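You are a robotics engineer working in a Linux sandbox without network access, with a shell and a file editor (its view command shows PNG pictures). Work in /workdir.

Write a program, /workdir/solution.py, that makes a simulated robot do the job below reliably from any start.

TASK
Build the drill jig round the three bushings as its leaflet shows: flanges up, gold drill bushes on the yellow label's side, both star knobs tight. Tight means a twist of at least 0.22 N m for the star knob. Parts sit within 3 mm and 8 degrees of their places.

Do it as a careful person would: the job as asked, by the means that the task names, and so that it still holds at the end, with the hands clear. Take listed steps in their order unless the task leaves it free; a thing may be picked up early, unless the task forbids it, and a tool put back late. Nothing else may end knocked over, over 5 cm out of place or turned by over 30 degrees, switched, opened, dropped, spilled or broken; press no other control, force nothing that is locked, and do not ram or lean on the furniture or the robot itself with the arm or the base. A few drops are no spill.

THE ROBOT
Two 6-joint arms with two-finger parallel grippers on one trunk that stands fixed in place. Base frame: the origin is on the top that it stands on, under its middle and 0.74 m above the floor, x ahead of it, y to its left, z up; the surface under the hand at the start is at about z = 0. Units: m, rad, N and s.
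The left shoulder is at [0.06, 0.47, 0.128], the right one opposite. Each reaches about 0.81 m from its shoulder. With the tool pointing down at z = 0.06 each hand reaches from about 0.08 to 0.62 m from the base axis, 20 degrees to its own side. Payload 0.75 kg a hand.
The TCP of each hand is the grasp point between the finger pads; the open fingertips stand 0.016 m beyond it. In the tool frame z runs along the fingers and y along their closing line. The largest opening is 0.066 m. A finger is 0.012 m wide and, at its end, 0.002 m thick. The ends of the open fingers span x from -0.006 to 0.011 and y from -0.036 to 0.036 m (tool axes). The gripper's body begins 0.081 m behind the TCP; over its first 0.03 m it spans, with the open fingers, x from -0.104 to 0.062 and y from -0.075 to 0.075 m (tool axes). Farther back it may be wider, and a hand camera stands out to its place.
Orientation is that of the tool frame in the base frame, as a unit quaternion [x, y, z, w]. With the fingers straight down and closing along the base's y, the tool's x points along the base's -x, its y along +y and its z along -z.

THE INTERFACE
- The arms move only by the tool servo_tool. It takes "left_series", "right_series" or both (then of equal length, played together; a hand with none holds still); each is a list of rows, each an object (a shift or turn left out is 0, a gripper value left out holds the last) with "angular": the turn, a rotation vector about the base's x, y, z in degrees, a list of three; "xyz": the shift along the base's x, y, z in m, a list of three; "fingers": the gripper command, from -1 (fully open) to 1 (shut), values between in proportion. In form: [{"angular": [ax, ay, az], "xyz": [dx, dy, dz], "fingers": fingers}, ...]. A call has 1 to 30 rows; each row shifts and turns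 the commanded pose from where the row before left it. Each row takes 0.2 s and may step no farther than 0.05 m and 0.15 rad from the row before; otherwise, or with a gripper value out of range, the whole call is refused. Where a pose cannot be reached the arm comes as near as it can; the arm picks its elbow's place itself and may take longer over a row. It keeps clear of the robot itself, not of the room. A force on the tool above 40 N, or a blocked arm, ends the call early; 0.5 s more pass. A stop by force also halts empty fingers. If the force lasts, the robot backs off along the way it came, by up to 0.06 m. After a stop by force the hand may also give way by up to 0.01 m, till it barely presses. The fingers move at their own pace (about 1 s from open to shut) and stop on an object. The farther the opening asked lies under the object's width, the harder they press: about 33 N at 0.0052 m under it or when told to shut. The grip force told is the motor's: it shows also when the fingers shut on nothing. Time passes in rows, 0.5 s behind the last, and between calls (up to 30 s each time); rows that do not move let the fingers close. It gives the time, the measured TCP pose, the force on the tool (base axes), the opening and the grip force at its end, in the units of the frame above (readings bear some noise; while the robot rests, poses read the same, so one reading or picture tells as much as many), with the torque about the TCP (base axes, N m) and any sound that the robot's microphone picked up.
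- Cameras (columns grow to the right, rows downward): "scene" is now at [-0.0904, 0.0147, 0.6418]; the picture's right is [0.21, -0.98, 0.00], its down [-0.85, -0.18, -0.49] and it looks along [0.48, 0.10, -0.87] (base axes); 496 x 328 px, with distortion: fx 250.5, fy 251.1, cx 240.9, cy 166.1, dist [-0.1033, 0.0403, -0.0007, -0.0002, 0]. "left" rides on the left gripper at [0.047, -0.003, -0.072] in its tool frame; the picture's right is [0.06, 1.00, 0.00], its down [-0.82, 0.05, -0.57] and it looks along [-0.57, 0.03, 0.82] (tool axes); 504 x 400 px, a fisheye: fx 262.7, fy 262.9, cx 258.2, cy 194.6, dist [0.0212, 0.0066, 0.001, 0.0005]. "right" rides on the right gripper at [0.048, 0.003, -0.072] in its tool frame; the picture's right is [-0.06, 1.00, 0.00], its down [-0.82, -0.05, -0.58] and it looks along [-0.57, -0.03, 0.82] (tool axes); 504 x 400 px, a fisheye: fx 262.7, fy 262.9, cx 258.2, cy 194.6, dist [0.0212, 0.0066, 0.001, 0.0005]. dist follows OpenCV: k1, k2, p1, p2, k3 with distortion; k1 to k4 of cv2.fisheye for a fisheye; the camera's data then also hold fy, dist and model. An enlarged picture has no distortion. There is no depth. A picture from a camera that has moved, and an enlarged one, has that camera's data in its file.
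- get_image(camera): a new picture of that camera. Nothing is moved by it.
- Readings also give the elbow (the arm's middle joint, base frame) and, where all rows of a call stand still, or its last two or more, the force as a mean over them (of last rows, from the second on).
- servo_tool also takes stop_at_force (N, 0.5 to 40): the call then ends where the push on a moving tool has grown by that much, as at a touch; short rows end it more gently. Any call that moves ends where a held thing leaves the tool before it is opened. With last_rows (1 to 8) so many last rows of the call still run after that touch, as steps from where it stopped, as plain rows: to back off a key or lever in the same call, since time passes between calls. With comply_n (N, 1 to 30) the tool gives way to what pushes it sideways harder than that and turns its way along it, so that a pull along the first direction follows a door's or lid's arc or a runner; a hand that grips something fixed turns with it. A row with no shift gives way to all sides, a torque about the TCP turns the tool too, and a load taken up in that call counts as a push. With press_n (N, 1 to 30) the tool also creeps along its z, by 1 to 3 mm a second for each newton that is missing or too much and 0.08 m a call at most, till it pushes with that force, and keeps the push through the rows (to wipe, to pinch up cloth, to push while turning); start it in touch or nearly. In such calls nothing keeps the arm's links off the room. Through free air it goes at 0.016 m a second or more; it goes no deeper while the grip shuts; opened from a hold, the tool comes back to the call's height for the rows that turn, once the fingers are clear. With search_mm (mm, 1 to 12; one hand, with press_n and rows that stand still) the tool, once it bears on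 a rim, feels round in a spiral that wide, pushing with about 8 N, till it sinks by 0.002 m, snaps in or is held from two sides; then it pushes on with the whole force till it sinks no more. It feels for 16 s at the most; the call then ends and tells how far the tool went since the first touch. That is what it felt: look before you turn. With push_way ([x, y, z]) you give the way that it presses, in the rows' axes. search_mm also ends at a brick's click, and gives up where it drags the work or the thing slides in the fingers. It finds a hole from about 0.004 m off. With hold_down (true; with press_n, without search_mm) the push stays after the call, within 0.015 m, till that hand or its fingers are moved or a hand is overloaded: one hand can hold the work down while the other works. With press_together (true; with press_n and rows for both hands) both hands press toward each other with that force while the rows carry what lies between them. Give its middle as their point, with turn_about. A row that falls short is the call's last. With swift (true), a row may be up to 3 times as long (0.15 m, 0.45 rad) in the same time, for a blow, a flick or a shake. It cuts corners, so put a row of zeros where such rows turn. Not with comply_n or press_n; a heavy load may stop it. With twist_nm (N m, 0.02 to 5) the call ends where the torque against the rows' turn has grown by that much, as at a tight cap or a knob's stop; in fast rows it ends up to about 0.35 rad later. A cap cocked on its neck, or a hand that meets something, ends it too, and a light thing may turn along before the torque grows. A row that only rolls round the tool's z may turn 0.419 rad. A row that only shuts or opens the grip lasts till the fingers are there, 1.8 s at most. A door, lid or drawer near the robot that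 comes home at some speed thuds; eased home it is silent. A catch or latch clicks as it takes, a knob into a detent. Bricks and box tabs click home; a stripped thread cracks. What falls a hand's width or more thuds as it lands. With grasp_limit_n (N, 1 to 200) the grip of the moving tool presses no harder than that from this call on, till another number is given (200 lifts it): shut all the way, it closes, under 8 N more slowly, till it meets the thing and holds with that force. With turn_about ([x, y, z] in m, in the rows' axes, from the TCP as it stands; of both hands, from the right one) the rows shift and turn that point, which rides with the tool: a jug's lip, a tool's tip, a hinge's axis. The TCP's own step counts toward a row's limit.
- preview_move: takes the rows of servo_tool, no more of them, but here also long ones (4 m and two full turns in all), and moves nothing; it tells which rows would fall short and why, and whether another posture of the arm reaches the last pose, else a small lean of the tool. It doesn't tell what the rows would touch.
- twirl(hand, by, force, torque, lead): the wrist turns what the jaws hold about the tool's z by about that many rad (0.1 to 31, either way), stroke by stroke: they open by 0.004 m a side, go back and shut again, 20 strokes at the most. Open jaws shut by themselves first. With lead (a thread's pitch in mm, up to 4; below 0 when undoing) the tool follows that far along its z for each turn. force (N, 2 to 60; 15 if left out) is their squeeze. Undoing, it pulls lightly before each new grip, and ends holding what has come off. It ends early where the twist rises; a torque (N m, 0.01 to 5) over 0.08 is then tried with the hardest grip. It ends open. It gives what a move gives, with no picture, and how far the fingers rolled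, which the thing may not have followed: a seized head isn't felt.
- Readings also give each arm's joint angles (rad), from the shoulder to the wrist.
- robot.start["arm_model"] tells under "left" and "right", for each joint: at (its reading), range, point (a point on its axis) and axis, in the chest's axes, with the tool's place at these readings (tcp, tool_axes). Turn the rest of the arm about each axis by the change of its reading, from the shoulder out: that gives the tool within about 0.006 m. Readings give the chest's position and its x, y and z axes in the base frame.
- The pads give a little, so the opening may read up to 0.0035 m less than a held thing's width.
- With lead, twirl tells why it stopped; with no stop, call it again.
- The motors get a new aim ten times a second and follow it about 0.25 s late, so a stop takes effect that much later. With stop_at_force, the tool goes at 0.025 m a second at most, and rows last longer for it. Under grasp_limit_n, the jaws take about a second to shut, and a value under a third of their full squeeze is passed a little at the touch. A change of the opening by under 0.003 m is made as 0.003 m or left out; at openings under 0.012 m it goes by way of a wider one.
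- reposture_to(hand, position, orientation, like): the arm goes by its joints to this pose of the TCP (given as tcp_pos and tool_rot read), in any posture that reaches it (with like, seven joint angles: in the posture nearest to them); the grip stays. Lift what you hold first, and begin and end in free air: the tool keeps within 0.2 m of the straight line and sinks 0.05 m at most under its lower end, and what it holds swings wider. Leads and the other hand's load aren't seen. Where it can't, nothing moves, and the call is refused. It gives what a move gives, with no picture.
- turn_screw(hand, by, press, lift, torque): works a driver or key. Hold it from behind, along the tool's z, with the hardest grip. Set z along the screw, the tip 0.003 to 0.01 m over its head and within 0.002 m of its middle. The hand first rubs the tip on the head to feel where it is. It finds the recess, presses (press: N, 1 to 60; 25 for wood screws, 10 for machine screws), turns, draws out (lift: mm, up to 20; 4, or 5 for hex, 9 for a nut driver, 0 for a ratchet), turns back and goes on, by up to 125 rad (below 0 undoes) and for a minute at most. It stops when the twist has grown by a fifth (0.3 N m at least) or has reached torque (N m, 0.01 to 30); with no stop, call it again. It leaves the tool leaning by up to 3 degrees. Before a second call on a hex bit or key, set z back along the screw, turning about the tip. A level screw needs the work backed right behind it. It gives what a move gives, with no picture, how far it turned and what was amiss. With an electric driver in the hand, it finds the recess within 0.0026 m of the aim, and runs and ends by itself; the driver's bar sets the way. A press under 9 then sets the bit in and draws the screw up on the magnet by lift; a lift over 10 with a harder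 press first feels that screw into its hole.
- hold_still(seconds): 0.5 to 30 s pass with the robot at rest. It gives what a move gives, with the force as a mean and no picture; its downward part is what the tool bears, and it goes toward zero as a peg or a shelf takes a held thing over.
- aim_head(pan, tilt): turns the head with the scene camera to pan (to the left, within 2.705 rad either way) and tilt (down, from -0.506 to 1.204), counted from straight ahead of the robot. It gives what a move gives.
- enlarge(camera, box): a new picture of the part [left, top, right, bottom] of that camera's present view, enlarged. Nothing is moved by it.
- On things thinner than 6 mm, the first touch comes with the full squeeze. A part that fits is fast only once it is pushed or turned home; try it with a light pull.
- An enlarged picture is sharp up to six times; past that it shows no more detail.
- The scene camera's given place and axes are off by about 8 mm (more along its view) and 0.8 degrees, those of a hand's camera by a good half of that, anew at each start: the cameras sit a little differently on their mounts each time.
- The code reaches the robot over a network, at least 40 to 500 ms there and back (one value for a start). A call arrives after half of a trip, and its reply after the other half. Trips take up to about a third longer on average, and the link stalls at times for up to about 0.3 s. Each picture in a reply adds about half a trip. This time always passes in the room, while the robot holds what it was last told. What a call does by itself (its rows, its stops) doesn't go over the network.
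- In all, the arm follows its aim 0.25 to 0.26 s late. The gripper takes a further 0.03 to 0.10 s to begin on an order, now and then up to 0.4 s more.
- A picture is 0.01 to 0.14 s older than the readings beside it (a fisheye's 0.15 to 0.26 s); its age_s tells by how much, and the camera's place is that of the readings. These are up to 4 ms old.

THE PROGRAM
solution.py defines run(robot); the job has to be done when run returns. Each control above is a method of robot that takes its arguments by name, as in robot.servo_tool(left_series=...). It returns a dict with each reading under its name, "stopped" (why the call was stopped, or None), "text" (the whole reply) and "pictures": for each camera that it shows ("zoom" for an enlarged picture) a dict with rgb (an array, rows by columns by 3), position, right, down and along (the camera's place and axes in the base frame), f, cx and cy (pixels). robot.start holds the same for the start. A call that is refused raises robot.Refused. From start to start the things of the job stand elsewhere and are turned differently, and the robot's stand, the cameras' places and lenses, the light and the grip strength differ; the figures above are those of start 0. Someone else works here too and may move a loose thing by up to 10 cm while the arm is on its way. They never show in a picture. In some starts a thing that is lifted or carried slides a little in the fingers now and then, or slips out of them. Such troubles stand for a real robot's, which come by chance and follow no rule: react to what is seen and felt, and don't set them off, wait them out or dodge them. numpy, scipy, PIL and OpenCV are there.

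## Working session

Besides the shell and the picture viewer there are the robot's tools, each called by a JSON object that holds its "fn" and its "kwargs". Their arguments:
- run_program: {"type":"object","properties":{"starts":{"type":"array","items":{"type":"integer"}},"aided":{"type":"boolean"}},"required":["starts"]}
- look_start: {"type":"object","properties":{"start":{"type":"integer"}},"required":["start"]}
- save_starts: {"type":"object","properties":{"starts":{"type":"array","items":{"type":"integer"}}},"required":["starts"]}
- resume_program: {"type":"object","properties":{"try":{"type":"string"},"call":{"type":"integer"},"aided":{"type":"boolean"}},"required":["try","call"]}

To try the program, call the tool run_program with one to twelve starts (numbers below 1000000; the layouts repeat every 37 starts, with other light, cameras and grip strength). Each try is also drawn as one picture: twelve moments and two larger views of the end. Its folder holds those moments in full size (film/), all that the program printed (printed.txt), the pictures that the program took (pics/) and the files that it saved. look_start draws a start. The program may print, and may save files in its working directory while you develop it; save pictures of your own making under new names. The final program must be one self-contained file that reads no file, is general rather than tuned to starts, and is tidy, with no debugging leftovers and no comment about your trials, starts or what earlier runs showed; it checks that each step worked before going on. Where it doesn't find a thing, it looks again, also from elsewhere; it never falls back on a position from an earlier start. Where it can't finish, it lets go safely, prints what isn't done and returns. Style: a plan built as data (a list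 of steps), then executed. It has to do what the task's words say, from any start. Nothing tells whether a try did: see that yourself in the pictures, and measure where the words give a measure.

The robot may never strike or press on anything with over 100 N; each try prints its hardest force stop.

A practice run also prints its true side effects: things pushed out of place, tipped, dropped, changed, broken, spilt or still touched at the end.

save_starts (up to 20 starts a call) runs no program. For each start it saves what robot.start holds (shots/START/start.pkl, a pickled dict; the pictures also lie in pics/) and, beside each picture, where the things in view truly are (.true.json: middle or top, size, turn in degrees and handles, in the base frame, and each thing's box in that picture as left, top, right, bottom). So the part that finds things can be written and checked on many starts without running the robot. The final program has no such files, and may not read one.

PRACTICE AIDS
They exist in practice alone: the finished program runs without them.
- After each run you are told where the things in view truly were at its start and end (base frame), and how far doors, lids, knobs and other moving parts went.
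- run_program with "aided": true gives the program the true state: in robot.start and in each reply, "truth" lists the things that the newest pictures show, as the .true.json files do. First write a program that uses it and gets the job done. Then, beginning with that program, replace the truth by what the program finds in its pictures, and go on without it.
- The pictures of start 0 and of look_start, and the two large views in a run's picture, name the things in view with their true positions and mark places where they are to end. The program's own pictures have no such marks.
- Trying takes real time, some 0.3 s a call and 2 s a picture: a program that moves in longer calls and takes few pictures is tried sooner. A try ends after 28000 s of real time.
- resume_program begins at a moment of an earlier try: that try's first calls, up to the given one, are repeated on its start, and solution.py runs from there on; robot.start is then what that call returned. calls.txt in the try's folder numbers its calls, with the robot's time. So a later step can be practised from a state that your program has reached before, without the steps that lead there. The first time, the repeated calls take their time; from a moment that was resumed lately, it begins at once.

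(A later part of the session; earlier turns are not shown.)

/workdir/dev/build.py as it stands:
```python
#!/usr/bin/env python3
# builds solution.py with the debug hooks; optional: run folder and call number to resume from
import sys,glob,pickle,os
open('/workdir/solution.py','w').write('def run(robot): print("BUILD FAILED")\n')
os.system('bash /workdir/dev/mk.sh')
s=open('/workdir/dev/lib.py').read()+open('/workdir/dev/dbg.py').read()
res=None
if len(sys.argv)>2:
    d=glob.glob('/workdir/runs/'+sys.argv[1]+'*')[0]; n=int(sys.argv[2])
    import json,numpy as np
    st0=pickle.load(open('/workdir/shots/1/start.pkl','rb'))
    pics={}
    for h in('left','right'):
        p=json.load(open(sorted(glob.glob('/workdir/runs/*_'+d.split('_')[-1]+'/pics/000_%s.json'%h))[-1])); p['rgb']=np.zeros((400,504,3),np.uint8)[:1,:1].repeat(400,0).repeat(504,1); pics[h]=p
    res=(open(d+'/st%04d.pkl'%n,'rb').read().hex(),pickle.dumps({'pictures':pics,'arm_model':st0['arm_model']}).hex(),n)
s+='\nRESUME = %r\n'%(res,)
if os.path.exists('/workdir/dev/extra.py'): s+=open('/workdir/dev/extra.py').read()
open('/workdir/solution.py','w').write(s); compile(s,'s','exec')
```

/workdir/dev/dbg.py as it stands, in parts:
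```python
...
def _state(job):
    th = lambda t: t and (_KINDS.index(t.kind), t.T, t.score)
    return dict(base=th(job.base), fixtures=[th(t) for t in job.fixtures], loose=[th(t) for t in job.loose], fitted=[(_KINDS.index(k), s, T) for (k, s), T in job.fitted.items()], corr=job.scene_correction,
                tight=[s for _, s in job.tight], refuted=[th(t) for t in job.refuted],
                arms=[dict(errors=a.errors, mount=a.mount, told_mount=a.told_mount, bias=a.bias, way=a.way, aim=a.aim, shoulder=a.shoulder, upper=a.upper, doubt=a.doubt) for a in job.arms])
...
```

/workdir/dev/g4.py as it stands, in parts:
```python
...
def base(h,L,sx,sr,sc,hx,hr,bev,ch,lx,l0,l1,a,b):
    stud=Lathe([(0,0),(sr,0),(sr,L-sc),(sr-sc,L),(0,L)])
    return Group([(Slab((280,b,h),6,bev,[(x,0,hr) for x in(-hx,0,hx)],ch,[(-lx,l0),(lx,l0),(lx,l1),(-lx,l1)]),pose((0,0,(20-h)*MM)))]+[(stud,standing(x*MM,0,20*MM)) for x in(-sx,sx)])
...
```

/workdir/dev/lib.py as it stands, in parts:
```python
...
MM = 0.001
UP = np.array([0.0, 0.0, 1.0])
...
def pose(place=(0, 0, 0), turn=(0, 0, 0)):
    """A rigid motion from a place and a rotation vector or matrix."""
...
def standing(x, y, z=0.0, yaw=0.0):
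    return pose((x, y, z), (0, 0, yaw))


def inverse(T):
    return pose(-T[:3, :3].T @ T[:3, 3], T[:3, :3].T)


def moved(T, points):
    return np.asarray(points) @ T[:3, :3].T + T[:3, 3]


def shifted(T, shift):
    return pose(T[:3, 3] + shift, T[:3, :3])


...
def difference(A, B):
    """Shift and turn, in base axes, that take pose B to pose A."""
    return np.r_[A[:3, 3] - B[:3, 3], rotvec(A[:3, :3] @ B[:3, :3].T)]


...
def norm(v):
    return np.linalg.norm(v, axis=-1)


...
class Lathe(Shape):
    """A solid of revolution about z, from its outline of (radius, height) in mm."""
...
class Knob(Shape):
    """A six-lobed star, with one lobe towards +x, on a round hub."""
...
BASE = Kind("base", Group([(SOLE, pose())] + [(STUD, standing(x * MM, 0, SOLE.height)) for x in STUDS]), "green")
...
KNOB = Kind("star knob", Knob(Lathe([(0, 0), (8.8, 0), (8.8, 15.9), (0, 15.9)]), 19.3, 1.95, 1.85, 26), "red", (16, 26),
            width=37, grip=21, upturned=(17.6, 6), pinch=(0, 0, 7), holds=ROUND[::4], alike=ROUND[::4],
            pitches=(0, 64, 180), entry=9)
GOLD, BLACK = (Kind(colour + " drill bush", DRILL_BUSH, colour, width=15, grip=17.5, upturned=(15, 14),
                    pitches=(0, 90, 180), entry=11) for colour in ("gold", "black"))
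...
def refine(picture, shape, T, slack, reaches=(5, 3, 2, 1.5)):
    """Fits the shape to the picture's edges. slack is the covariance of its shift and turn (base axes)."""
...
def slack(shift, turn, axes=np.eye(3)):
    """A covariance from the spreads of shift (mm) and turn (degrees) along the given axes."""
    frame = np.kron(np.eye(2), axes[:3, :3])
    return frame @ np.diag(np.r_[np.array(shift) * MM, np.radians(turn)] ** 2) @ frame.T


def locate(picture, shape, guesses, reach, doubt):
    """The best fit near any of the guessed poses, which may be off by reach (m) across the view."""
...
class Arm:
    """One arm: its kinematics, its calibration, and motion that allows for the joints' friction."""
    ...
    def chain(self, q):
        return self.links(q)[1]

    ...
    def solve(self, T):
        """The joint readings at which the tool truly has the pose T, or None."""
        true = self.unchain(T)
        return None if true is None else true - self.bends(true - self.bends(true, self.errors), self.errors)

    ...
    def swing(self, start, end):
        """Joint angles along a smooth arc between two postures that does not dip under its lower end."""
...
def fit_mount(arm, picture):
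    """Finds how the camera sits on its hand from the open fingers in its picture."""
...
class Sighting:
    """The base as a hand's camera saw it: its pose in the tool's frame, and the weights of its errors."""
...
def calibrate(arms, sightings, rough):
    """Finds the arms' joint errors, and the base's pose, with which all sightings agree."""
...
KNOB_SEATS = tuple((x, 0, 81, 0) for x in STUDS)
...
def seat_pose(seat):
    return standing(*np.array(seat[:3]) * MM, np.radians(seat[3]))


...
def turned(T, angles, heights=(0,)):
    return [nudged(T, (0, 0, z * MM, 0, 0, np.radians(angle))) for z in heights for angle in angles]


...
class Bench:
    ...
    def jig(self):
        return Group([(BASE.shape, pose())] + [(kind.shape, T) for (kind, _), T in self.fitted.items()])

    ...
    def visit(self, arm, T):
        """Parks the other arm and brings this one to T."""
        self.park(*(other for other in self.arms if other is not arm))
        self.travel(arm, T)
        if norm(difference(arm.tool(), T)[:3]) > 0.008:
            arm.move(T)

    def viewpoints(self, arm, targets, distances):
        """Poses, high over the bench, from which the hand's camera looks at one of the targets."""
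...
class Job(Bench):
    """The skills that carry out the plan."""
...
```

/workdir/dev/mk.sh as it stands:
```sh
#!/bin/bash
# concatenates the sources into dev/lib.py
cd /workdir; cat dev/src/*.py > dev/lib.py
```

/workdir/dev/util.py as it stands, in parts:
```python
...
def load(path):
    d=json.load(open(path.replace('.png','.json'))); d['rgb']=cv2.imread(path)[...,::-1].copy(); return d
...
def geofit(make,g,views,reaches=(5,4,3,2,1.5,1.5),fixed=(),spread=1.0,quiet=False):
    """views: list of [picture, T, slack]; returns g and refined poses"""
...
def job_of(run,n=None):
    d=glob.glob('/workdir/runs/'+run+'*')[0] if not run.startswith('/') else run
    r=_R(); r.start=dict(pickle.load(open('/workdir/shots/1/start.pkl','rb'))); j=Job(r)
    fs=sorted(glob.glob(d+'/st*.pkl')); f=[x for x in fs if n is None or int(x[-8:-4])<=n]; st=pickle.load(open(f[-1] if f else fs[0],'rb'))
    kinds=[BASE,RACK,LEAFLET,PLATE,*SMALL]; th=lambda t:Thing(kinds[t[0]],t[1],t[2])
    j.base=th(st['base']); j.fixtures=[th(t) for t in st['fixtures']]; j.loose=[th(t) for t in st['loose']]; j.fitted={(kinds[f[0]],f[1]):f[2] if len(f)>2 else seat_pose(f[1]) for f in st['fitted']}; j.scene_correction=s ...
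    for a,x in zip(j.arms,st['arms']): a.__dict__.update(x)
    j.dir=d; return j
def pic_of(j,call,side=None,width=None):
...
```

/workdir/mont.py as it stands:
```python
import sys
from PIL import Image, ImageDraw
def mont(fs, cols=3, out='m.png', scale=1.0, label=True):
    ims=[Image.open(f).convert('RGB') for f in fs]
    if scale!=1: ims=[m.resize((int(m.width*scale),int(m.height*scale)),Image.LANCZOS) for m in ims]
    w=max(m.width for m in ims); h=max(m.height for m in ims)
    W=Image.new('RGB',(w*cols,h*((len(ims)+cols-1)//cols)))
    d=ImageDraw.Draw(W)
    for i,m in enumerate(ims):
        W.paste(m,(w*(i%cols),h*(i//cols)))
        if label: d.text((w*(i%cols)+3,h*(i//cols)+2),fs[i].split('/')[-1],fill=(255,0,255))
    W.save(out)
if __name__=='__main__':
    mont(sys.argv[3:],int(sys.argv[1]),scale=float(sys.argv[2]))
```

{"fn": "resume_program", "kwargs": {"try": "021_start5", "call": 245}}

```text
start 5: the program ran to its end; ended at 526 s after 44 calls; force stops 0; side effects: none; picture: runs/024_start5/film.png
truly, at the start (base frame, m): jig base middle [0.335, -0.02, 0.045], turned -90.0 degrees; locating spigot middle [0.078, -0.12, 0.022], turned 74.0 degrees; undrilled bushing middle [0.457, 0.036, 0.013], turned 101.0 degrees; gold drill bush middle [0.285, -0.448, 0.011], turned 26.0 degrees; black drill bush middle [0.421, -0.353, 0.011], turned -19.0 degrees; locating spigot middle [0.441, -0.1, 0.022], turned -43.0 degrees; undrilled bushing middle [0.206, 0.387, 0.013], turned -57.0 degrees; gold drill bush middle [0.46, -0.314, 0.011], turned 105.0 degrees; black drill bush middle [0.422, -0.263, 0.011], turned 42.0 degrees; locating spigot middle [0.056, -0.291, 0.022], turned 53.0 degrees; undrilled bushing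 middle [0.186, 0.166, 0.013], turned -12.0 degrees; gold drill bush middle [0.175, -0.113, 0.011], turned -161.0 degrees; black drill bush middle [0.415, -0.056, 0.011], turned -176.0 degrees; bush plate middle [0.245, -0.061, 0.006], turned -90.0 degrees; spacer pillar middle [0.088, 0.267, 0.018], turned 151.0 degrees; slotted washer middle [0.074, 0.158, 0.005], turned 175.0 degrees
truly, at the end (base frame, m): jig base middle [0.335, -0.02, 0.045], turned -90.0 degrees; locating spigot middle [0.335, -0.082, 0.032], turned 89.0 degrees; undrilled bushing middle [0.335, -0.081, 0.047], turned 101.0 degrees; gold drill bush middle [0.285, -0.448, 0.011], turned 26.0 degrees; black drill bush middle [0.421, -0.353, 0.011], turned -19.0 degrees; locating spigot middle [0.335, -0.02, 0.032], turned -33.0 degrees; undrilled bushing middle [0.335, -0.02, 0.047], turned -123.0 degrees; gold drill bush middle [0.46, -0.314, 0.011], turned 105.0 degrees; black drill bush middle [0.422, -0.263, 0.011], turned 42.0 degrees; locating spigot middle [0.335, 0.042, 0.032], turned -79.0 degrees; undrilled bushing middle [0.336, 0.042, 0.047], turned -12.0 degrees; gold drill bush middle [0.175, -0.113, 0.011], turned -161.0 degrees; black drill bush middle [0.415, -0.056, 0.011], turned -176.0 degrees; bush plate middle [0.245, -0.061, 0.006], turned -90.0 degrees; spacer pillar middle [0.335, 0.095, 0.042], turned -163.0 degrees; slotted washer middle [0.074, 0.158, 0.005], turned 175.0 degrees
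EXC KeyboardInterrupt()
fitted 8 tight 0 real 49 s
```

```bash
cd /workdir/runs; grep -vE "move z|see |spread" 024_start5/log.txt | cut -c1-600 | head -20
```

```text
[247] told_mount [ 47.28  -3.08 -72.59] [-28.03 -26.39  83.6 ]
[249] ['stopped', 'text', 'taken', 'pictures'] ['stopped', 'text', 'clock', 'left_tcp_pos', 'left_tool_rot', 'left_force', 'left_ft_torque', 'left_width', 'left_finger_force', 'left_joint angles', 'left_elbow', 'right_tcp_pos', 'right_tool_rot', 'right_force', 'right_ft_torque', 'right_width', 'right_finger_force', 'right_joint angles', 'right_elbow', "left joints allow a turn about the tool's z of", 'chest position', 'chest axes', 'head pan, tilt', 'pictures'] []
[251] [ 46.94  -3.09 -72.65] [ 47.08  -3.16 -72.62] [ 46.74  -3.43 -72.45] [ 46.95  -3.13 -72.44] [-28.06 -26.31  83.67] B-A [-0.2  0.2  0.2]
[255] [ 47.02  -3.14 -72.66] [ 46.93  -3.09 -72.66] [ 47.39  -2.92 -72.04] [ 47.08  -3.   -72.44] [-28.06 -26.32  83.73] B-A [ 0.5 -0.3  0.7]
[259] [ 47.74  -3.12 -72.47] [ 47.65  -3.19 -72.49] [ 47.87  -3.37 -72.67] [ 47.59  -3.07 -72.46] [-28.09 -26.56  83.99] B-A [-0.4  0.4 -0.2]
[263] [ 47.46  -2.79 -72.63] [ 47.5   -2.91 -72.67] [ 47.5   -2.68 -72.85] [ 47.54  -2.77 -72.55] [-28.04 -26.58  83.61] B-A [-0.2  0.  -0.3]
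[267] [ 47.06  -3.   -72.39] [ 47.09  -3.05 -72.4 ] [ 47.17  -2.71 -72.08] [ 47.16  -3.   -72.39] [-28.11 -26.38  83.68] B-A [ 0.1 -0.3  0.3]
[269] told_mount [ 46.88   3.28 -71.28] [-26.87 -28.46  90.26]
[271] ['stopped', 'text', 'taken', 'pictures'] ['stopped', 'text', 'clock', 'left_tcp_pos', 'left_tool_rot', 'left_force', 'left_ft_torque', 'left_width', 'left_finger_force', 'left_joint angles', 'left_elbow', 'right_tcp_pos', 'right_tool_rot', 'right_force', 'right_ft_torque', 'right_width', 'right_finger_force', 'right_joint angles', 'right_elbow', "right joints allow a turn about the tool's z of", 'chest position', 'chest axes', 'head pan, tilt', 'pictures'] []
[273] [ 46.85   3.03 -71.74] [ 47.04   3.18 -71.6 ] [ 46.46   3.46 -71.04] [ 46.57   3.26 -71.04] [-26.74 -28.38  90.26] B-A [-0.2 -0.3  0.8]
[277] [ 46.72   2.82 -71.16] [ 46.71   3.   -71.11] [ 46.88   2.78 -70.94] [ 46.58   2.87 -71.25] [-26.76 -28.47  90.23] B-A [0.3 0.2 0.3]
[281] [ 46.45   2.42 -71.22] [ 46.52   2.32 -71.22] [ 46.93   2.24 -70.82] [ 46.67   2.4  -71.01] [-26.82 -28.54  90.32] B-A [0.1 0.5 0.4]
[285] [ 47.33   4.24 -70.91] [ 47.35   4.1  -70.93] [ 47.44   4.44 -71.01] [ 47.25   4.19 -70.91] [-26.69 -28.63  90.31] B-A [-0.1 -0.2 -0.1]
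[289] [ 46.89   3.11 -71.22] [ 46.94   3.07 -71.09] [ 46.53   3.05 -71.15] [ 46.73   3.05 -71.14] [-26.84 -28.54  90.16] B-A [-0.5 -0.1  0. ]
[289] Traceback (most recent call last):
  File "solution.py", line 1942, in run
    _run(r)
    ~~~~^^^
  File "solution.py", line 1835, in run
    job.carry_out()
```

```bash
cd /workdir/dev; cat > extra.py <<'EOF'

_QS = []
_look = Arm.look
def look(self, points=None):
    q = self.q.copy(); rep = self.reply
    p = _look(self, points)
    self.q_reply = q; self.told_rep = rep
    return p
Arm.look = look
_sighting = sighting
def sighting(arm, fit):
    s = _sighting(arm, fit)
    _QS.append((arm.side, s.q, arm.q_reply, s.T, s.weights, {k: v for k, v in arm.told_rep.items() if k.startswith(arm.side + "_")}))
    pickle.dump(_QS, open("qs.pkl", "wb"))
    return s
_varied = varied
def varied(arm, poses, count, spare): return _varied(arm, poses, 12, spare)
import inspect, textwrap
def calibrate_arms(self):
    sightings, rough = [], self.base.T
    for arm in self.arms:
        poses = self.viewpoints(arm, moved(rough, [(-0.05, 0, 0.02), (0.05, 0, 0.02)]), (0.2, 0.25, 0.3))
        mounted = False
        for tool in varied(arm, poses, 5, 0):
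            self.visit(arm, tool)
            picture = arm.look()
            mounted = mounted or fit_mount(arm, picture)
            guesses = turned(self.base.T, np.linspace(-5, 5, 7), (-12, 0, 12))
            fit = locate(picture, BASE.shape, guesses, 0.045, slack((10, 10, 10), (2, 2, 2)))
            if mounted and fit.support > 0.5:
                sightings.append(sighting(arm, fit))
                self.base.T = calibrate(self.arms, sightings, rough)
    pickle.dump(_state(self), open("st0001.pkl", "wb"))
    raise KeyboardInterrupt
Job.calibrate_arms = calibrate_arms
EOF
python3 build.py
```

```text
(no output)
```

{"fn": "run_program", "kwargs": {"starts": [5,13]}}

```text
start 5: the program ran to its end; ended at 131 s after 67 calls; force stops 0; side effects: none; picture: runs/025_start5/film.png
truly, at the start (base frame, m): jig base middle [0.335, -0.02, 0.045], turned -90.0 degrees; locating spigot middle [0.078, -0.12, 0.022], turned 74.0 degrees; undrilled bushing middle [0.457, 0.036, 0.013], turned 101.0 degrees; gold drill bush middle [0.285, -0.448, 0.011], turned 26.0 degrees; black drill bush middle [0.421, -0.353, 0.011], turned -19.0 degrees; locating spigot middle [0.441, -0.1, 0.022], turned -43.0 degrees; undrilled bushing middle [0.206, 0.387, 0.013], turned -57.0 degrees; gold drill bush middle [0.46, -0.314, 0.011], turned 105.0 degrees; black drill bush middle [0.422, -0.263, 0.011], turned 42.0 degrees; locating spigot middle [0.056, -0.291, 0.022], turned 53.0 degrees; undrilled bushing middle [0.186, 0.166, 0.013], turned -12.0 degrees; gold drill bush middle [0.175, -0.113, 0.011], turned -161.0 degrees; black drill bush middle [0.415, -0.056, 0.011], turned -176.0 degrees; bush plate middle [0.245, -0.061, 0.006],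 turned -90.0 degrees; spacer pillar middle [0.088, 0.267, 0.018], turned 151.0 degrees; slotted washer middle [0.074, 0.158, 0.005], turned 175.0 degrees
truly, at the end (base frame, m): jig base middle [0.335, -0.02, 0.045], turned -90.0 degrees; locating spigot middle [0.078, -0.12, 0.022], turned 74.0 degrees; undrilled bushing middle [0.457, 0.036, 0.013], turned 101.0 degrees; gold drill bush middle [0.285, -0.448, 0.011], turned 26.0 degrees; black drill bush middle [0.421, -0.353, 0.011], turned -19.0 degrees; locating spigot middle [0.441, -0.1, 0.022], turned -43.0 degrees; undrilled bushing middle [0.206, 0.387, 0.013], turned -57.0 degrees; gold drill bush middle [0.46, -0.314, 0.011], turned 105.0 degrees; black drill bush middle [0.422, -0.263, 0.011], turned 42.0 degrees; locating spigot middle [0.056, -0.291, 0.022], turned 53.0 degrees; undrilled bushing middle [0.186, 0.166, 0.013], turned -12.0 degrees; gold drill bush middle [0.175, -0.113, 0.011], turned -161.0 degrees; black drill bush middle [0.415, -0.056, 0.011], turned -176.0 degrees; bush plate middle [0.245, -0.061, 0.006], turned -90.0 degrees; spacer pillar middle [0.088, 0.267, 0.018], turned 151.0 degrees; slotted washer middle [0.074, 0.158, 0.005], turned 175.0 degrees
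EXC KeyboardInterrupt()
fitted 0 tight 0 real 103 s

start 13: the program ran to its end; ended at 114 s after 67 calls; force stops 0; side effects: none; picture: runs/025_start13/film.png
truly, at the start (base frame, m): jig base middle [0.335, 0.08, 0.045], turned -90.0 degrees; locating spigot middle [0.44, -0.199, 0.022], turned -12.0 degrees; undrilled bushing middle [0.482, 0.434, 0.013], turned -156.0 degrees; gold drill bush middle [0.157, 0.108, 0.011], turned -91.0 degrees; black drill bush middle [0.43, -0.013, 0.011], turned 179.0 degrees; locating spigot middle [0.191, -0.277, 0.022], turned 15.0 degrees; undrilled bushing middle [0.147, 0.311, 0.013], turned 72.0 degrees; gold drill bush middle [0.429, -0.265, 0.011], turned 81.0 degrees; black drill bush middle [0.299, -0.343, 0.011], turned -10.0 degrees; locating spigot middle [0.389, -0.092, 0.022], turned 36.0 degrees; undrilled bushing middle [0.547, 0.299, 0.013], turned -155.0 degrees; gold drill bush middle [0.176, -0.015, 0.011], turned -90.0 degrees; black drill bush middle [0.23, -0.089, 0.011], turned -149.0 degrees; bush plate middle [0.23, 0.157, 0.006], turned -85.0 degrees; spacer pillar middle [0.283, 0.463, 0.018], turned -35.0 degrees; slotted washer middle [0.137, 0.093, 0.005], turned -45.0 degrees
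truly, at the end (base frame, m): jig base middle [0.335, 0.08, 0.045], turned -90.0 degrees; locating spigot middle [0.44, -0.199, 0.022], turned -12.0 degrees; undrilled bushing middle [0.482, 0.434, 0.013], turned -156.0 degrees; gold drill bush middle [0.157, 0.108, 0.011], turned -91.0 degrees; black drill bush middle [0.43, -0.013, 0.011], turned 179.0 degrees; locating spigot middle [0.191, -0.277, 0.022], turned 15.0 degrees; undrilled bushing middle [0.147, 0.311, 0.013], turned 72.0 degrees; gold drill bush middle [0.429, -0.265, 0.011], turned 81.0 degrees; black drill bush middle [0.299, -0.343, 0.011], turned -10.0 degrees; locating spigot middle [0.389, -0.092, 0.022], turned 36.0 degrees; undrilled bushing middle [0.547, 0.299, 0.013], turned -155.0 degrees; gold drill bush middle [0.176, -0.015, 0.011], turned -90.0 degrees; black drill bush middle [0.23, -0.089, 0.011], turned -149.0 degrees; bush plate middle [0.23, 0.157, 0.006], turned -85.0 degrees; spacer pillar middle [0.283, 0.463, 0.018], turned -35.0 degrees; slotted washer middle [0.137, 0.093, 0.005], turned -45.0 degrees
EXC KeyboardInterrupt()
fitted 0 tight 0 real 96 s
```

```bash
cd /workdir/dev; cat > t1.py <<'EOF'
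from util import *
np.set_printoptions(precision=2)
for run in ('025_start5','025_start13'):
    j=job_of(run); Q=pickle.load(open(j.dir+'/qs.pkl','rb')); A={a.side:a for a in j.arms}
    for side in A:
        a=A[side]; rows=[];M=[]
        for s,qp,qr,T,W,rep in Q:
            if s!=side: continue
            Tr=a.chain(qr); d=difference(a.chain(qp),Tr); R=Tr[:3,:3]
            rows.append(d*1e3); M.append(np.c_[np.eye(3),R])
        rows=np.array(rows); M=np.vstack(M); y=rows[:,:3].ravel()
        x=np.linalg.lstsq(M,y,rcond=None)[0]
        print(run,side,len(rows),'rms',rows.std(0),'world',x[:3],'tool',x[3:],'resid',(y-M@x).reshape(-1,3).std(0))
    for k in (1,2):
        S=[Sighting(A[r[0]],r[k],r[3],r[4]) for r in Q]
        b=calibrate(j.arms,S,j.base.T)
        E=np.array([difference(s.arm.tool(s.q)@s.T,b) for s in S])
        print('  ',['pic','reply'][k-1],'chi',np.mean([norm(s.weights@e)**2 for s,e in zip(S,E)]).round(2),'rms',(E**2).mean(0)**.5*1e3,b[:2,3]*1e3)
EOF
python3 t1.py
```

```text
025_start5 left 12 rms [0.27 0.25 0.28 1.54 1.14 0.63] world [ 0.15 -0.26  0.8 ] tool [0.1  0.22 0.76] resid [0.16 0.12 0.27]
025_start5 right 12 rms [0.42 0.49 0.26 0.83 1.34 0.87] world [ 0.75  0.5  -0.42] tool [ 0.58 -0.39 -0.3 ] resid [0.11 0.17 0.17]
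   pic chi 9.06 rms [0.93 0.8  0.73 6.91 8.39 2.84] [340.64 -21.03]
   reply chi 7.38 rms [0.76 0.75 0.61 6.15 8.76 2.77] [339.12 -20.83]
025_start13 left 12 rms [0.4  0.37 0.22 0.85 1.27 0.54] world [0.06 0.25 1.11] tool [ 0.19 -0.28  1.1 ] resid [0.16 0.2  0.2 ]
025_start13 right 12 rms [0.63 0.46 0.16 1.05 0.8  0.68] world [-1.    0.44 -0.53] tool [-1.   -0.21 -0.13] resid [0.1  0.14 0.17]
   pic chi 11.26 rms [1.01 1.   0.74 6.9  8.94 4.58] [334.55  78.71]
   reply chi 10.29 rms [0.96 0.89 0.73 6.91 8.75 4.31] [334.84  78.73]
```

```bash
cd /workdir/runs; awk -F'[][]' '$2>=680 && $2<=716' 021_start1/log.txt | cut -c1-175; grep -E "SEAT star|TIGHTEN|come tight|see sight_seat" 021_start1/log.txt | awk -F'[][]' '$2>=330 && $2<=600' | cut -c1-140
```

```text
[680]       move z 37.9 err [-0.18  1.48  1.05] [-0.01 -0.17  0.2 ] F [ 0. -0.  2.]
[681]       move z 24.9 err [ 0.44 -0.26  1.17] [ 0.07 -0.11 -0.08] F [-1.  0.  3.]
[682]       move z 15.9 err [0.55 1.   3.81] [ 0.37 -0.11 -0.07] F [-1. -2.  9.]
[682]   release at [-108.79  159.13    9.31] tilt [56.89 -6.8 ] yaw 157.3 F [-1. -2.  9.]
[683]       spread 25.5 -> 25.6 0.1
[684]       move z 36.9 err [0.94 0.1  2.28] [ 0.54 -0.1  -0.47] F [-1.  0. -3.]
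[685] STATE
[685] PICK t=1230 left black drill bush at [161. -39.   8.] pitch 90 lean 0.88 yaw 90 -> [160. -40.   0.] cost 5.57 open 31
[686]       spread 50.0 -> 49.5 0.1
[690]       move z 57.4 err [ 3.66 -0.62  1.76] [-0.13 -0.62  0.66] F [ 1. -1.  3.]
[691]    see pick sup 0.53 n 215 d [-2.   -3.63 -0.27] [-0.13  0.02  9.92]
[692]       spread 31.0 -> 30.4 0.1
[693]       move z 36.9 err [-0.79  0.55 -1.87] [ 0.43  0.1  -0.21] F [-2.  4.  2.]
[694]       move z 20.9 err [ 0.65  1.1  -1.62] [0.07 0.17 0.1 ] F [-0.  5.  3.]
[695]       move z 20.9 err [ 0.08 -1.14  1.15] [-0.23 -0.13 -0.  ] F [ 1.  1. -3.]
[696]       spread 0.0 -> 13.5 33.4
[697]       move z 48.5 err [-1.78  0.23  1.06] [ 0.19  0.33 -0.35] F [ 1. -0. -4.]
[697]  SETDOWN
[699] TROUBLE the left arm did not arrive
[700]  SETDOWN
[704]    see best sup 0.38 n 271 d [ 0.22  1.55 -1.6 ] [0.48 0.19 0.29]
[704]    see best sup 0.38 n 271 d [ 0.25  3.1  -0.34] [0.47 0.19 0.3 ]
[704]    hold [ 8.31  0.11 12.39] axis [35.96 -0.29]
[705]       move z 43.5 err [ 3.05  0.88 -5.11] [ 0.41 -0.39  0.58] F [-0. -0.  3.]
[706]       move z 30.5 err [-0.83  0.12  0.36] [ 0.25  0.06 -0.04] F [-1. -0.  2.]
[707]       move z 21.5 err [0.38 0.94 0.95] [ 0.05  0.04 -0.18] F [-1. -1.  4.]
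[708]       move z 17.5 err [-0.52 -0.29  5.07] [-0.37  0.03 -0.28] F [-1.  6.  8.]
[708]   release at [-112.39  162.09    8.31] tilt [56.85 -7.08] yaw 8.4 F [-1.  6.  8.]
[709]       spread 25.5 -> 25.6 0.1
[710]       move z 42.7 err [-2.34  1.7   1.44] [ 0.15  0.39 -0.21] F [ 1. -1. -3.]
[712]       spread 37.6 -> 37.4 0.0
[714]       spread 66.0 -> 65.5 0.2
[715]       spread 66.0 -> 65.5 0.1
[346]    see sight_seat sup 0.74 n 140 d [-0.15 -0.03  1.64] [-0.26  0.07 -0.22]
[347]    see sight_seat sup 0.69 n 418 d [0.26 0.79 4.63] [ -0.     0.03 -29.81]
[347]   SEAT star knob 0.69 [ 0.72 -0.33  8.63] 0.2
[389]    see sight_seat sup 0.73 n 351 d [-0.16 -0.22  2.03] [-0.23  0.31 -0.33]
[390]    see sight_seat sup 0.70 n 308 d [0.18 0.35 5.99] [  0.06  -0.07 -28.95]
[390]   SEAT star knob 0.70 [ 0.3  -0.16  9.99] 1.0
[390] TIGHTEN
[394]    see sight_seat sup 0.70 n 708 d [-1.13 -0.81  0.93] [0.09 0.36 0.08]
[395]    see sight_seat sup 0.72 n 425 d [ 0.26 -1.56  6.15] [  0.09  -0.03 -30.04]
[395]   SEAT star knob 0.72 [-1.56 -0.01 10.15] -0.0
[439]    see sight_seat sup 0.75 n 767 d [-0.07 -1.5   0.92] [ 0.    0.57 -0.04]
[440]    see sight_seat sup 0.70 n 397 d [-0.64 -1.3  -0.7 ] [ 0.23 -0.13  1.73]
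[440]   SEAT star knob 0.70 [-1.21  0.82  3.29] 31.7
[440] TIGHTEN
[444]    see sight_seat sup 0.66 n 596 d [-0.9  -1.25  0.54] [ 0.01  0.29 -0.24]
[445]    see sight_seat sup 0.67 n 402 d [-0.54  2.37  6.78] [  0.06  -0.11 -29.08]
[445]   SEAT star knob 0.67 [ 2.43  0.32 10.78] 0.9
[491]    see sight_seat sup 0.67 n 636 d [-0.84 -0.59  0.98] [-0.09  0.27  0.05]
[492]    see sight_seat sup 0.69 n 394 d [-0.24  1.74  0.2 ] [ 0.11 -0.13  2.07]
[492]   SEAT star knob 0.69 [1.75 0.05 4.2 ] 32.1
[492] TROUBLE the star knob did not come tight on its washer
[504] TIGHTEN
[507]    see sight_seat sup 0.67 n 629 d [-0.89 -0.9   1.06] [-0.04  0.24  0.11]
[508]    see sight_seat sup 0.68 n 395 d [ 0.03  1.92 -0.02] [ 0.11 -0.09  2.03]
[508]   SEAT star knob 0.68 [ 1.9  -0.24  3.98] 32.0
[518]    see sight_seat sup 0.68 n 653 d [-1.22 -0.3   1.57] [-0.01  0.26 -0.14]
[519]    see sight_seat sup 0.71 n 399 d [ 0.    1.47 -0.7 ] [ 0.05 -0.1  -1.32]
[519]   SEAT star knob 0.71 [ 1.46 -0.16  3.3 ] 28.7
[544]    see sight_seat sup 0.59 n 566 d [ 0.13 -0.32  0.76] [-0.19  0.01 -0.02]
[545]    see sight_seat sup 0.68 n 254 d [-0.33 -0.39  0.34] [ 0.06  0.32 -0.11]
[571]    see sight_seat sup 0.50 n 474 d [-0.61 -0.14  1.45] [-0.04  0.4  -0.05]
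[572]    see sight_seat sup 0.78 n 284 d [-0.08 -0.5   0.8 ] [-0.06  0.11  0.04]
```

```bash
cd /workdir/runs/021_start1; python3 /workdir/mont.py 2 1.0 o0439.jpg o0440.jpg o0491.jpg o0492.jpg; mv m.png /workdir/m.png; cd /workdir/dev; cat > t1.py <<'EOF'
from util import *
np.set_printoptions(precision=2)
j=job_of('021_start1',685); a=j.arms[0]
b=[t for t in j.loose if t.kind is BLACK and not t.upright][0]
p=pic_of(j,691,'left'); a.q=a.solve(shifted(a.tool()@pose(UP*0.06),UP*0.025)); q0=a.q
p=pic_of(j,704,'left'); q1=a.q
print(q0,q1)
for q in a.swing(a.solve(shifted(a.tool(q0),UP*0.1)),q1): print(q, a.tool(q)[:3,3]*1e3)
EOF
python3 t1.py
```

```text
[ 1.29  0.32  2.08  2.09  0.22 -2.27] [ 1.3   0.11  1.96  0.85  0.29 -0.99]
[ 1.29  0.11  1.97  0.82  0.27 -0.98] [161.91 -26.95 147.94]
[ 1.3   0.11  1.96  0.84  0.28 -0.99] [156.38 -28.17 150.88]
[ 1.3   0.11  1.96  0.85  0.29 -0.99] [153.6  -28.77 152.37]
```

View /workdir/m.png

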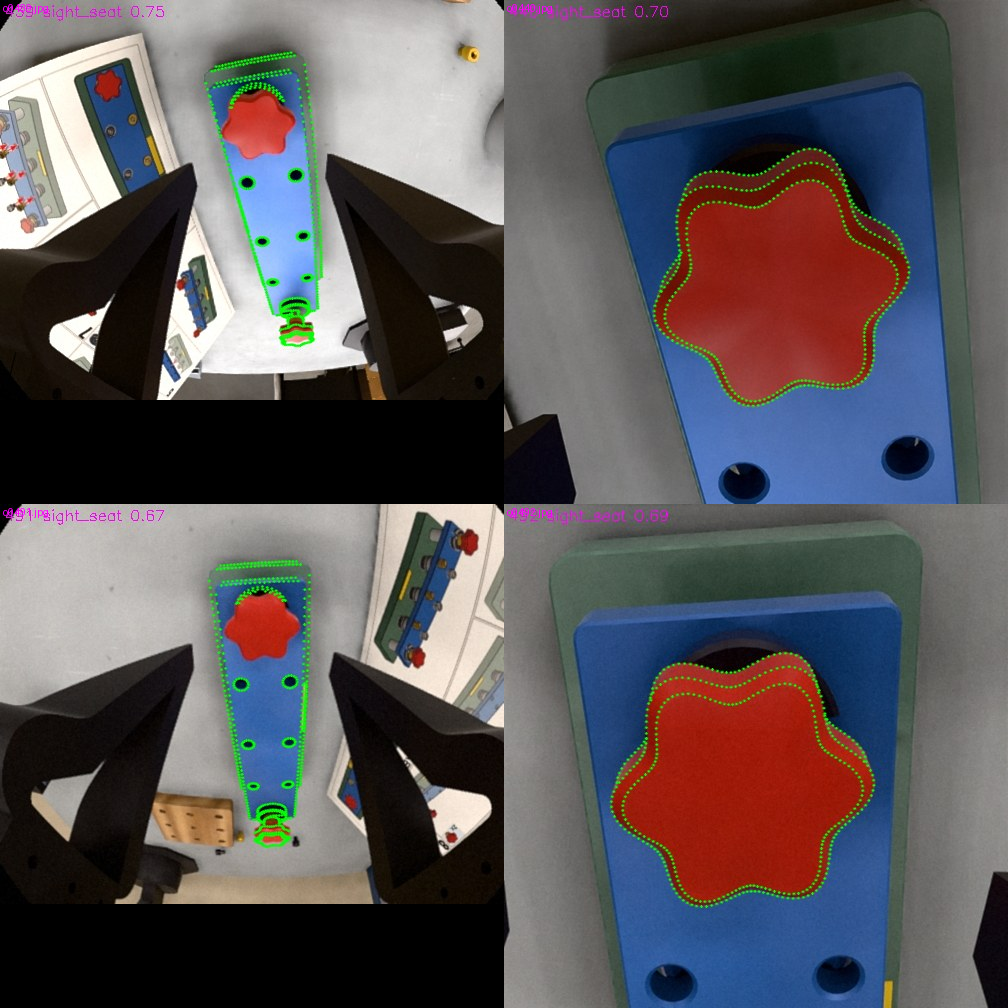

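```bash
cd /workdir/dev; cat > t1.py <<'EOF'
from util import *
np.set_printoptions(precision=2)
views=[]
for st,c,x,yaw in ((440,440,None,31.7),(504,492,None,32),(504,508,None,32),(504,519,None,28.7)):
    j=job_of('021_start1',st); j.fitted={k:v for k,v in j.fitted.items() if k[0] is not KNOB}
    w=pic_of(j,c-1,width=50); a=w.arm
    seat=min(KNOB_SEATS,key=lambda s:norm((j.base.T@seat_pose(s))[:2,3]-w.tool[:2,3]))
    blk=[(KNOB.shape,j.base.T@shifted(seat_pose(s),UP*z*MM)) for s in KNOB_SEATS for z in (0,9)]
    w.blockers+=blk
    f=locate(w,j.jig(),[j.base.T],0.01,slack((3,3,2),(.4,.4,1)))
    p=pic_of(j,c,side=a.side); p.blockers=blk
    g=refine(p,j.jig(),f.T,slack((1,1,1),(.2,.2,.3)),(8,5,3,2))
    print(c,(difference(g.T,f.T)*1e3),g.support); p.blockers=[]
    for J in (f.T,g.T):
        k=locate(p,KNOB.shape,turned(J@seat_pose(seat),range(0,60,10),(0,4,8)),0.004,slack((1,1,2),(.3,.3,3)))
        print('   ',difference(inverse(J)@k.T,seat_pose(seat))[:3]*1e3)
    views.append([p,g.T@seat_pose(seat)@standing(0,0,0,np.radians(yaw)),slack((.3,.3,.05),(.1,.1,3))])
def make(r,w,b,h,hub): return Knob(Lathe([(0, 0), (8.8, 0), (8.8, hub), (0, hub)]), r,w,b,h)
g,Ts=geofit(make,[19.6,1.95,1.85,26,15.9],views,reaches=(6,5,4,3,2,1.5),fixed=(3,))
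print([ (difference(T,v[1])*1e3) for T,v in zip(Ts,views)])
EOF
python3 t1.py; grep -h -A6 "PICK.*star" /workdir/runs/021_start1/log.txt /workdir/runs/018*/log.txt | grep -E "see pick"; grep -h "spread 0.0" /workdir/runs/021_start1/log.txt | awk '{print $5}' | sort -n | uniq -c | tr '\n' ' '
```

```text
440 [-0.43  0.1   0.68 -1.82  1.12  1.75] 0.5889698231009365
    [-1.21  0.81  3.28]
    [-1.55  0.71  2.44]
492 [ 0.67  0.47  0.88  1.87 -0.62  0.47] 0.5641293013555787
    [1.69 0.06 4.19]
    [1.4  0.65 2.99]
508 [0.74 0.5  0.58 0.81 0.   0.08] 0.548155737704918
    [ 1.88 -0.23  3.96]
    [1.57 0.55 3.32]
519 [ 1.37  0.16  0.8  -0.69  1.06  4.93] 0.608515057113188
    [ 1.42 -0.1   3.26]
    [1.36 0.83 2.51]
6 [19.74  2.02  1.81 26.   15.9 ] 0.51
5 [19.75  2.04  1.8  26.   15.93] 0.66
4 [19.75  2.04  1.8  26.   15.94] 0.68
3 [19.75  2.05  1.79 26.   15.95] 0.69
2 [19.76  2.06  1.79 26.   15.98] 0.7
1.5 [19.76  2.07  1.78 26.   15.98] 0.69
+- [0.01 0.   0.01 1.   0.05]
[array([-0.5 , -0.65, -0.08, -0.37, -1.55,  0.37]), array([-0.71,  0.35,  0.04, -0.16, -1.8 ,  1.23]), array([-0.63,  0.35,  0.08, -0.02, -1.71,  1.41]), array([-0.89,  0.39, -0.07,  1.74, -1.78, -5.82])]
[327]    see pick sup 0.89 n 388 d [ 0.6  -0.35  1.36] [0.1  0.21 9.96]
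[351]    see pick sup 0.70 n 343 d [-2.94  0.83  1.99] [-0.02  0.13  5.26]
[369]    see pick sup 0.79 n 344 d [ 1.68 -0.59  0.63] [ 0.06 -0.09  9.97]
[326]    see pick sup 0.79 n 330 d [ 0.35 -0.28 -0.52] [0.04 0.28 0.71]
[350]    see pick sup 0.82 n 421 d [2.84 3.43 0.02] [ 0.03 -0.07  0.7 ]
[367]    see pick sup 0.75 n 383 d [-0.26 -0.42  1.04] [ 0.03 -0.14  0.07]
      3 13.3       6 13.5       1 13.7       2 14.0       2 14.2       2 21.1       2 32.6      14 35.8       1 38.2       2 38.3       5 38.5       1 42.7       1 42.8       1 43.2       1 55.8 
```

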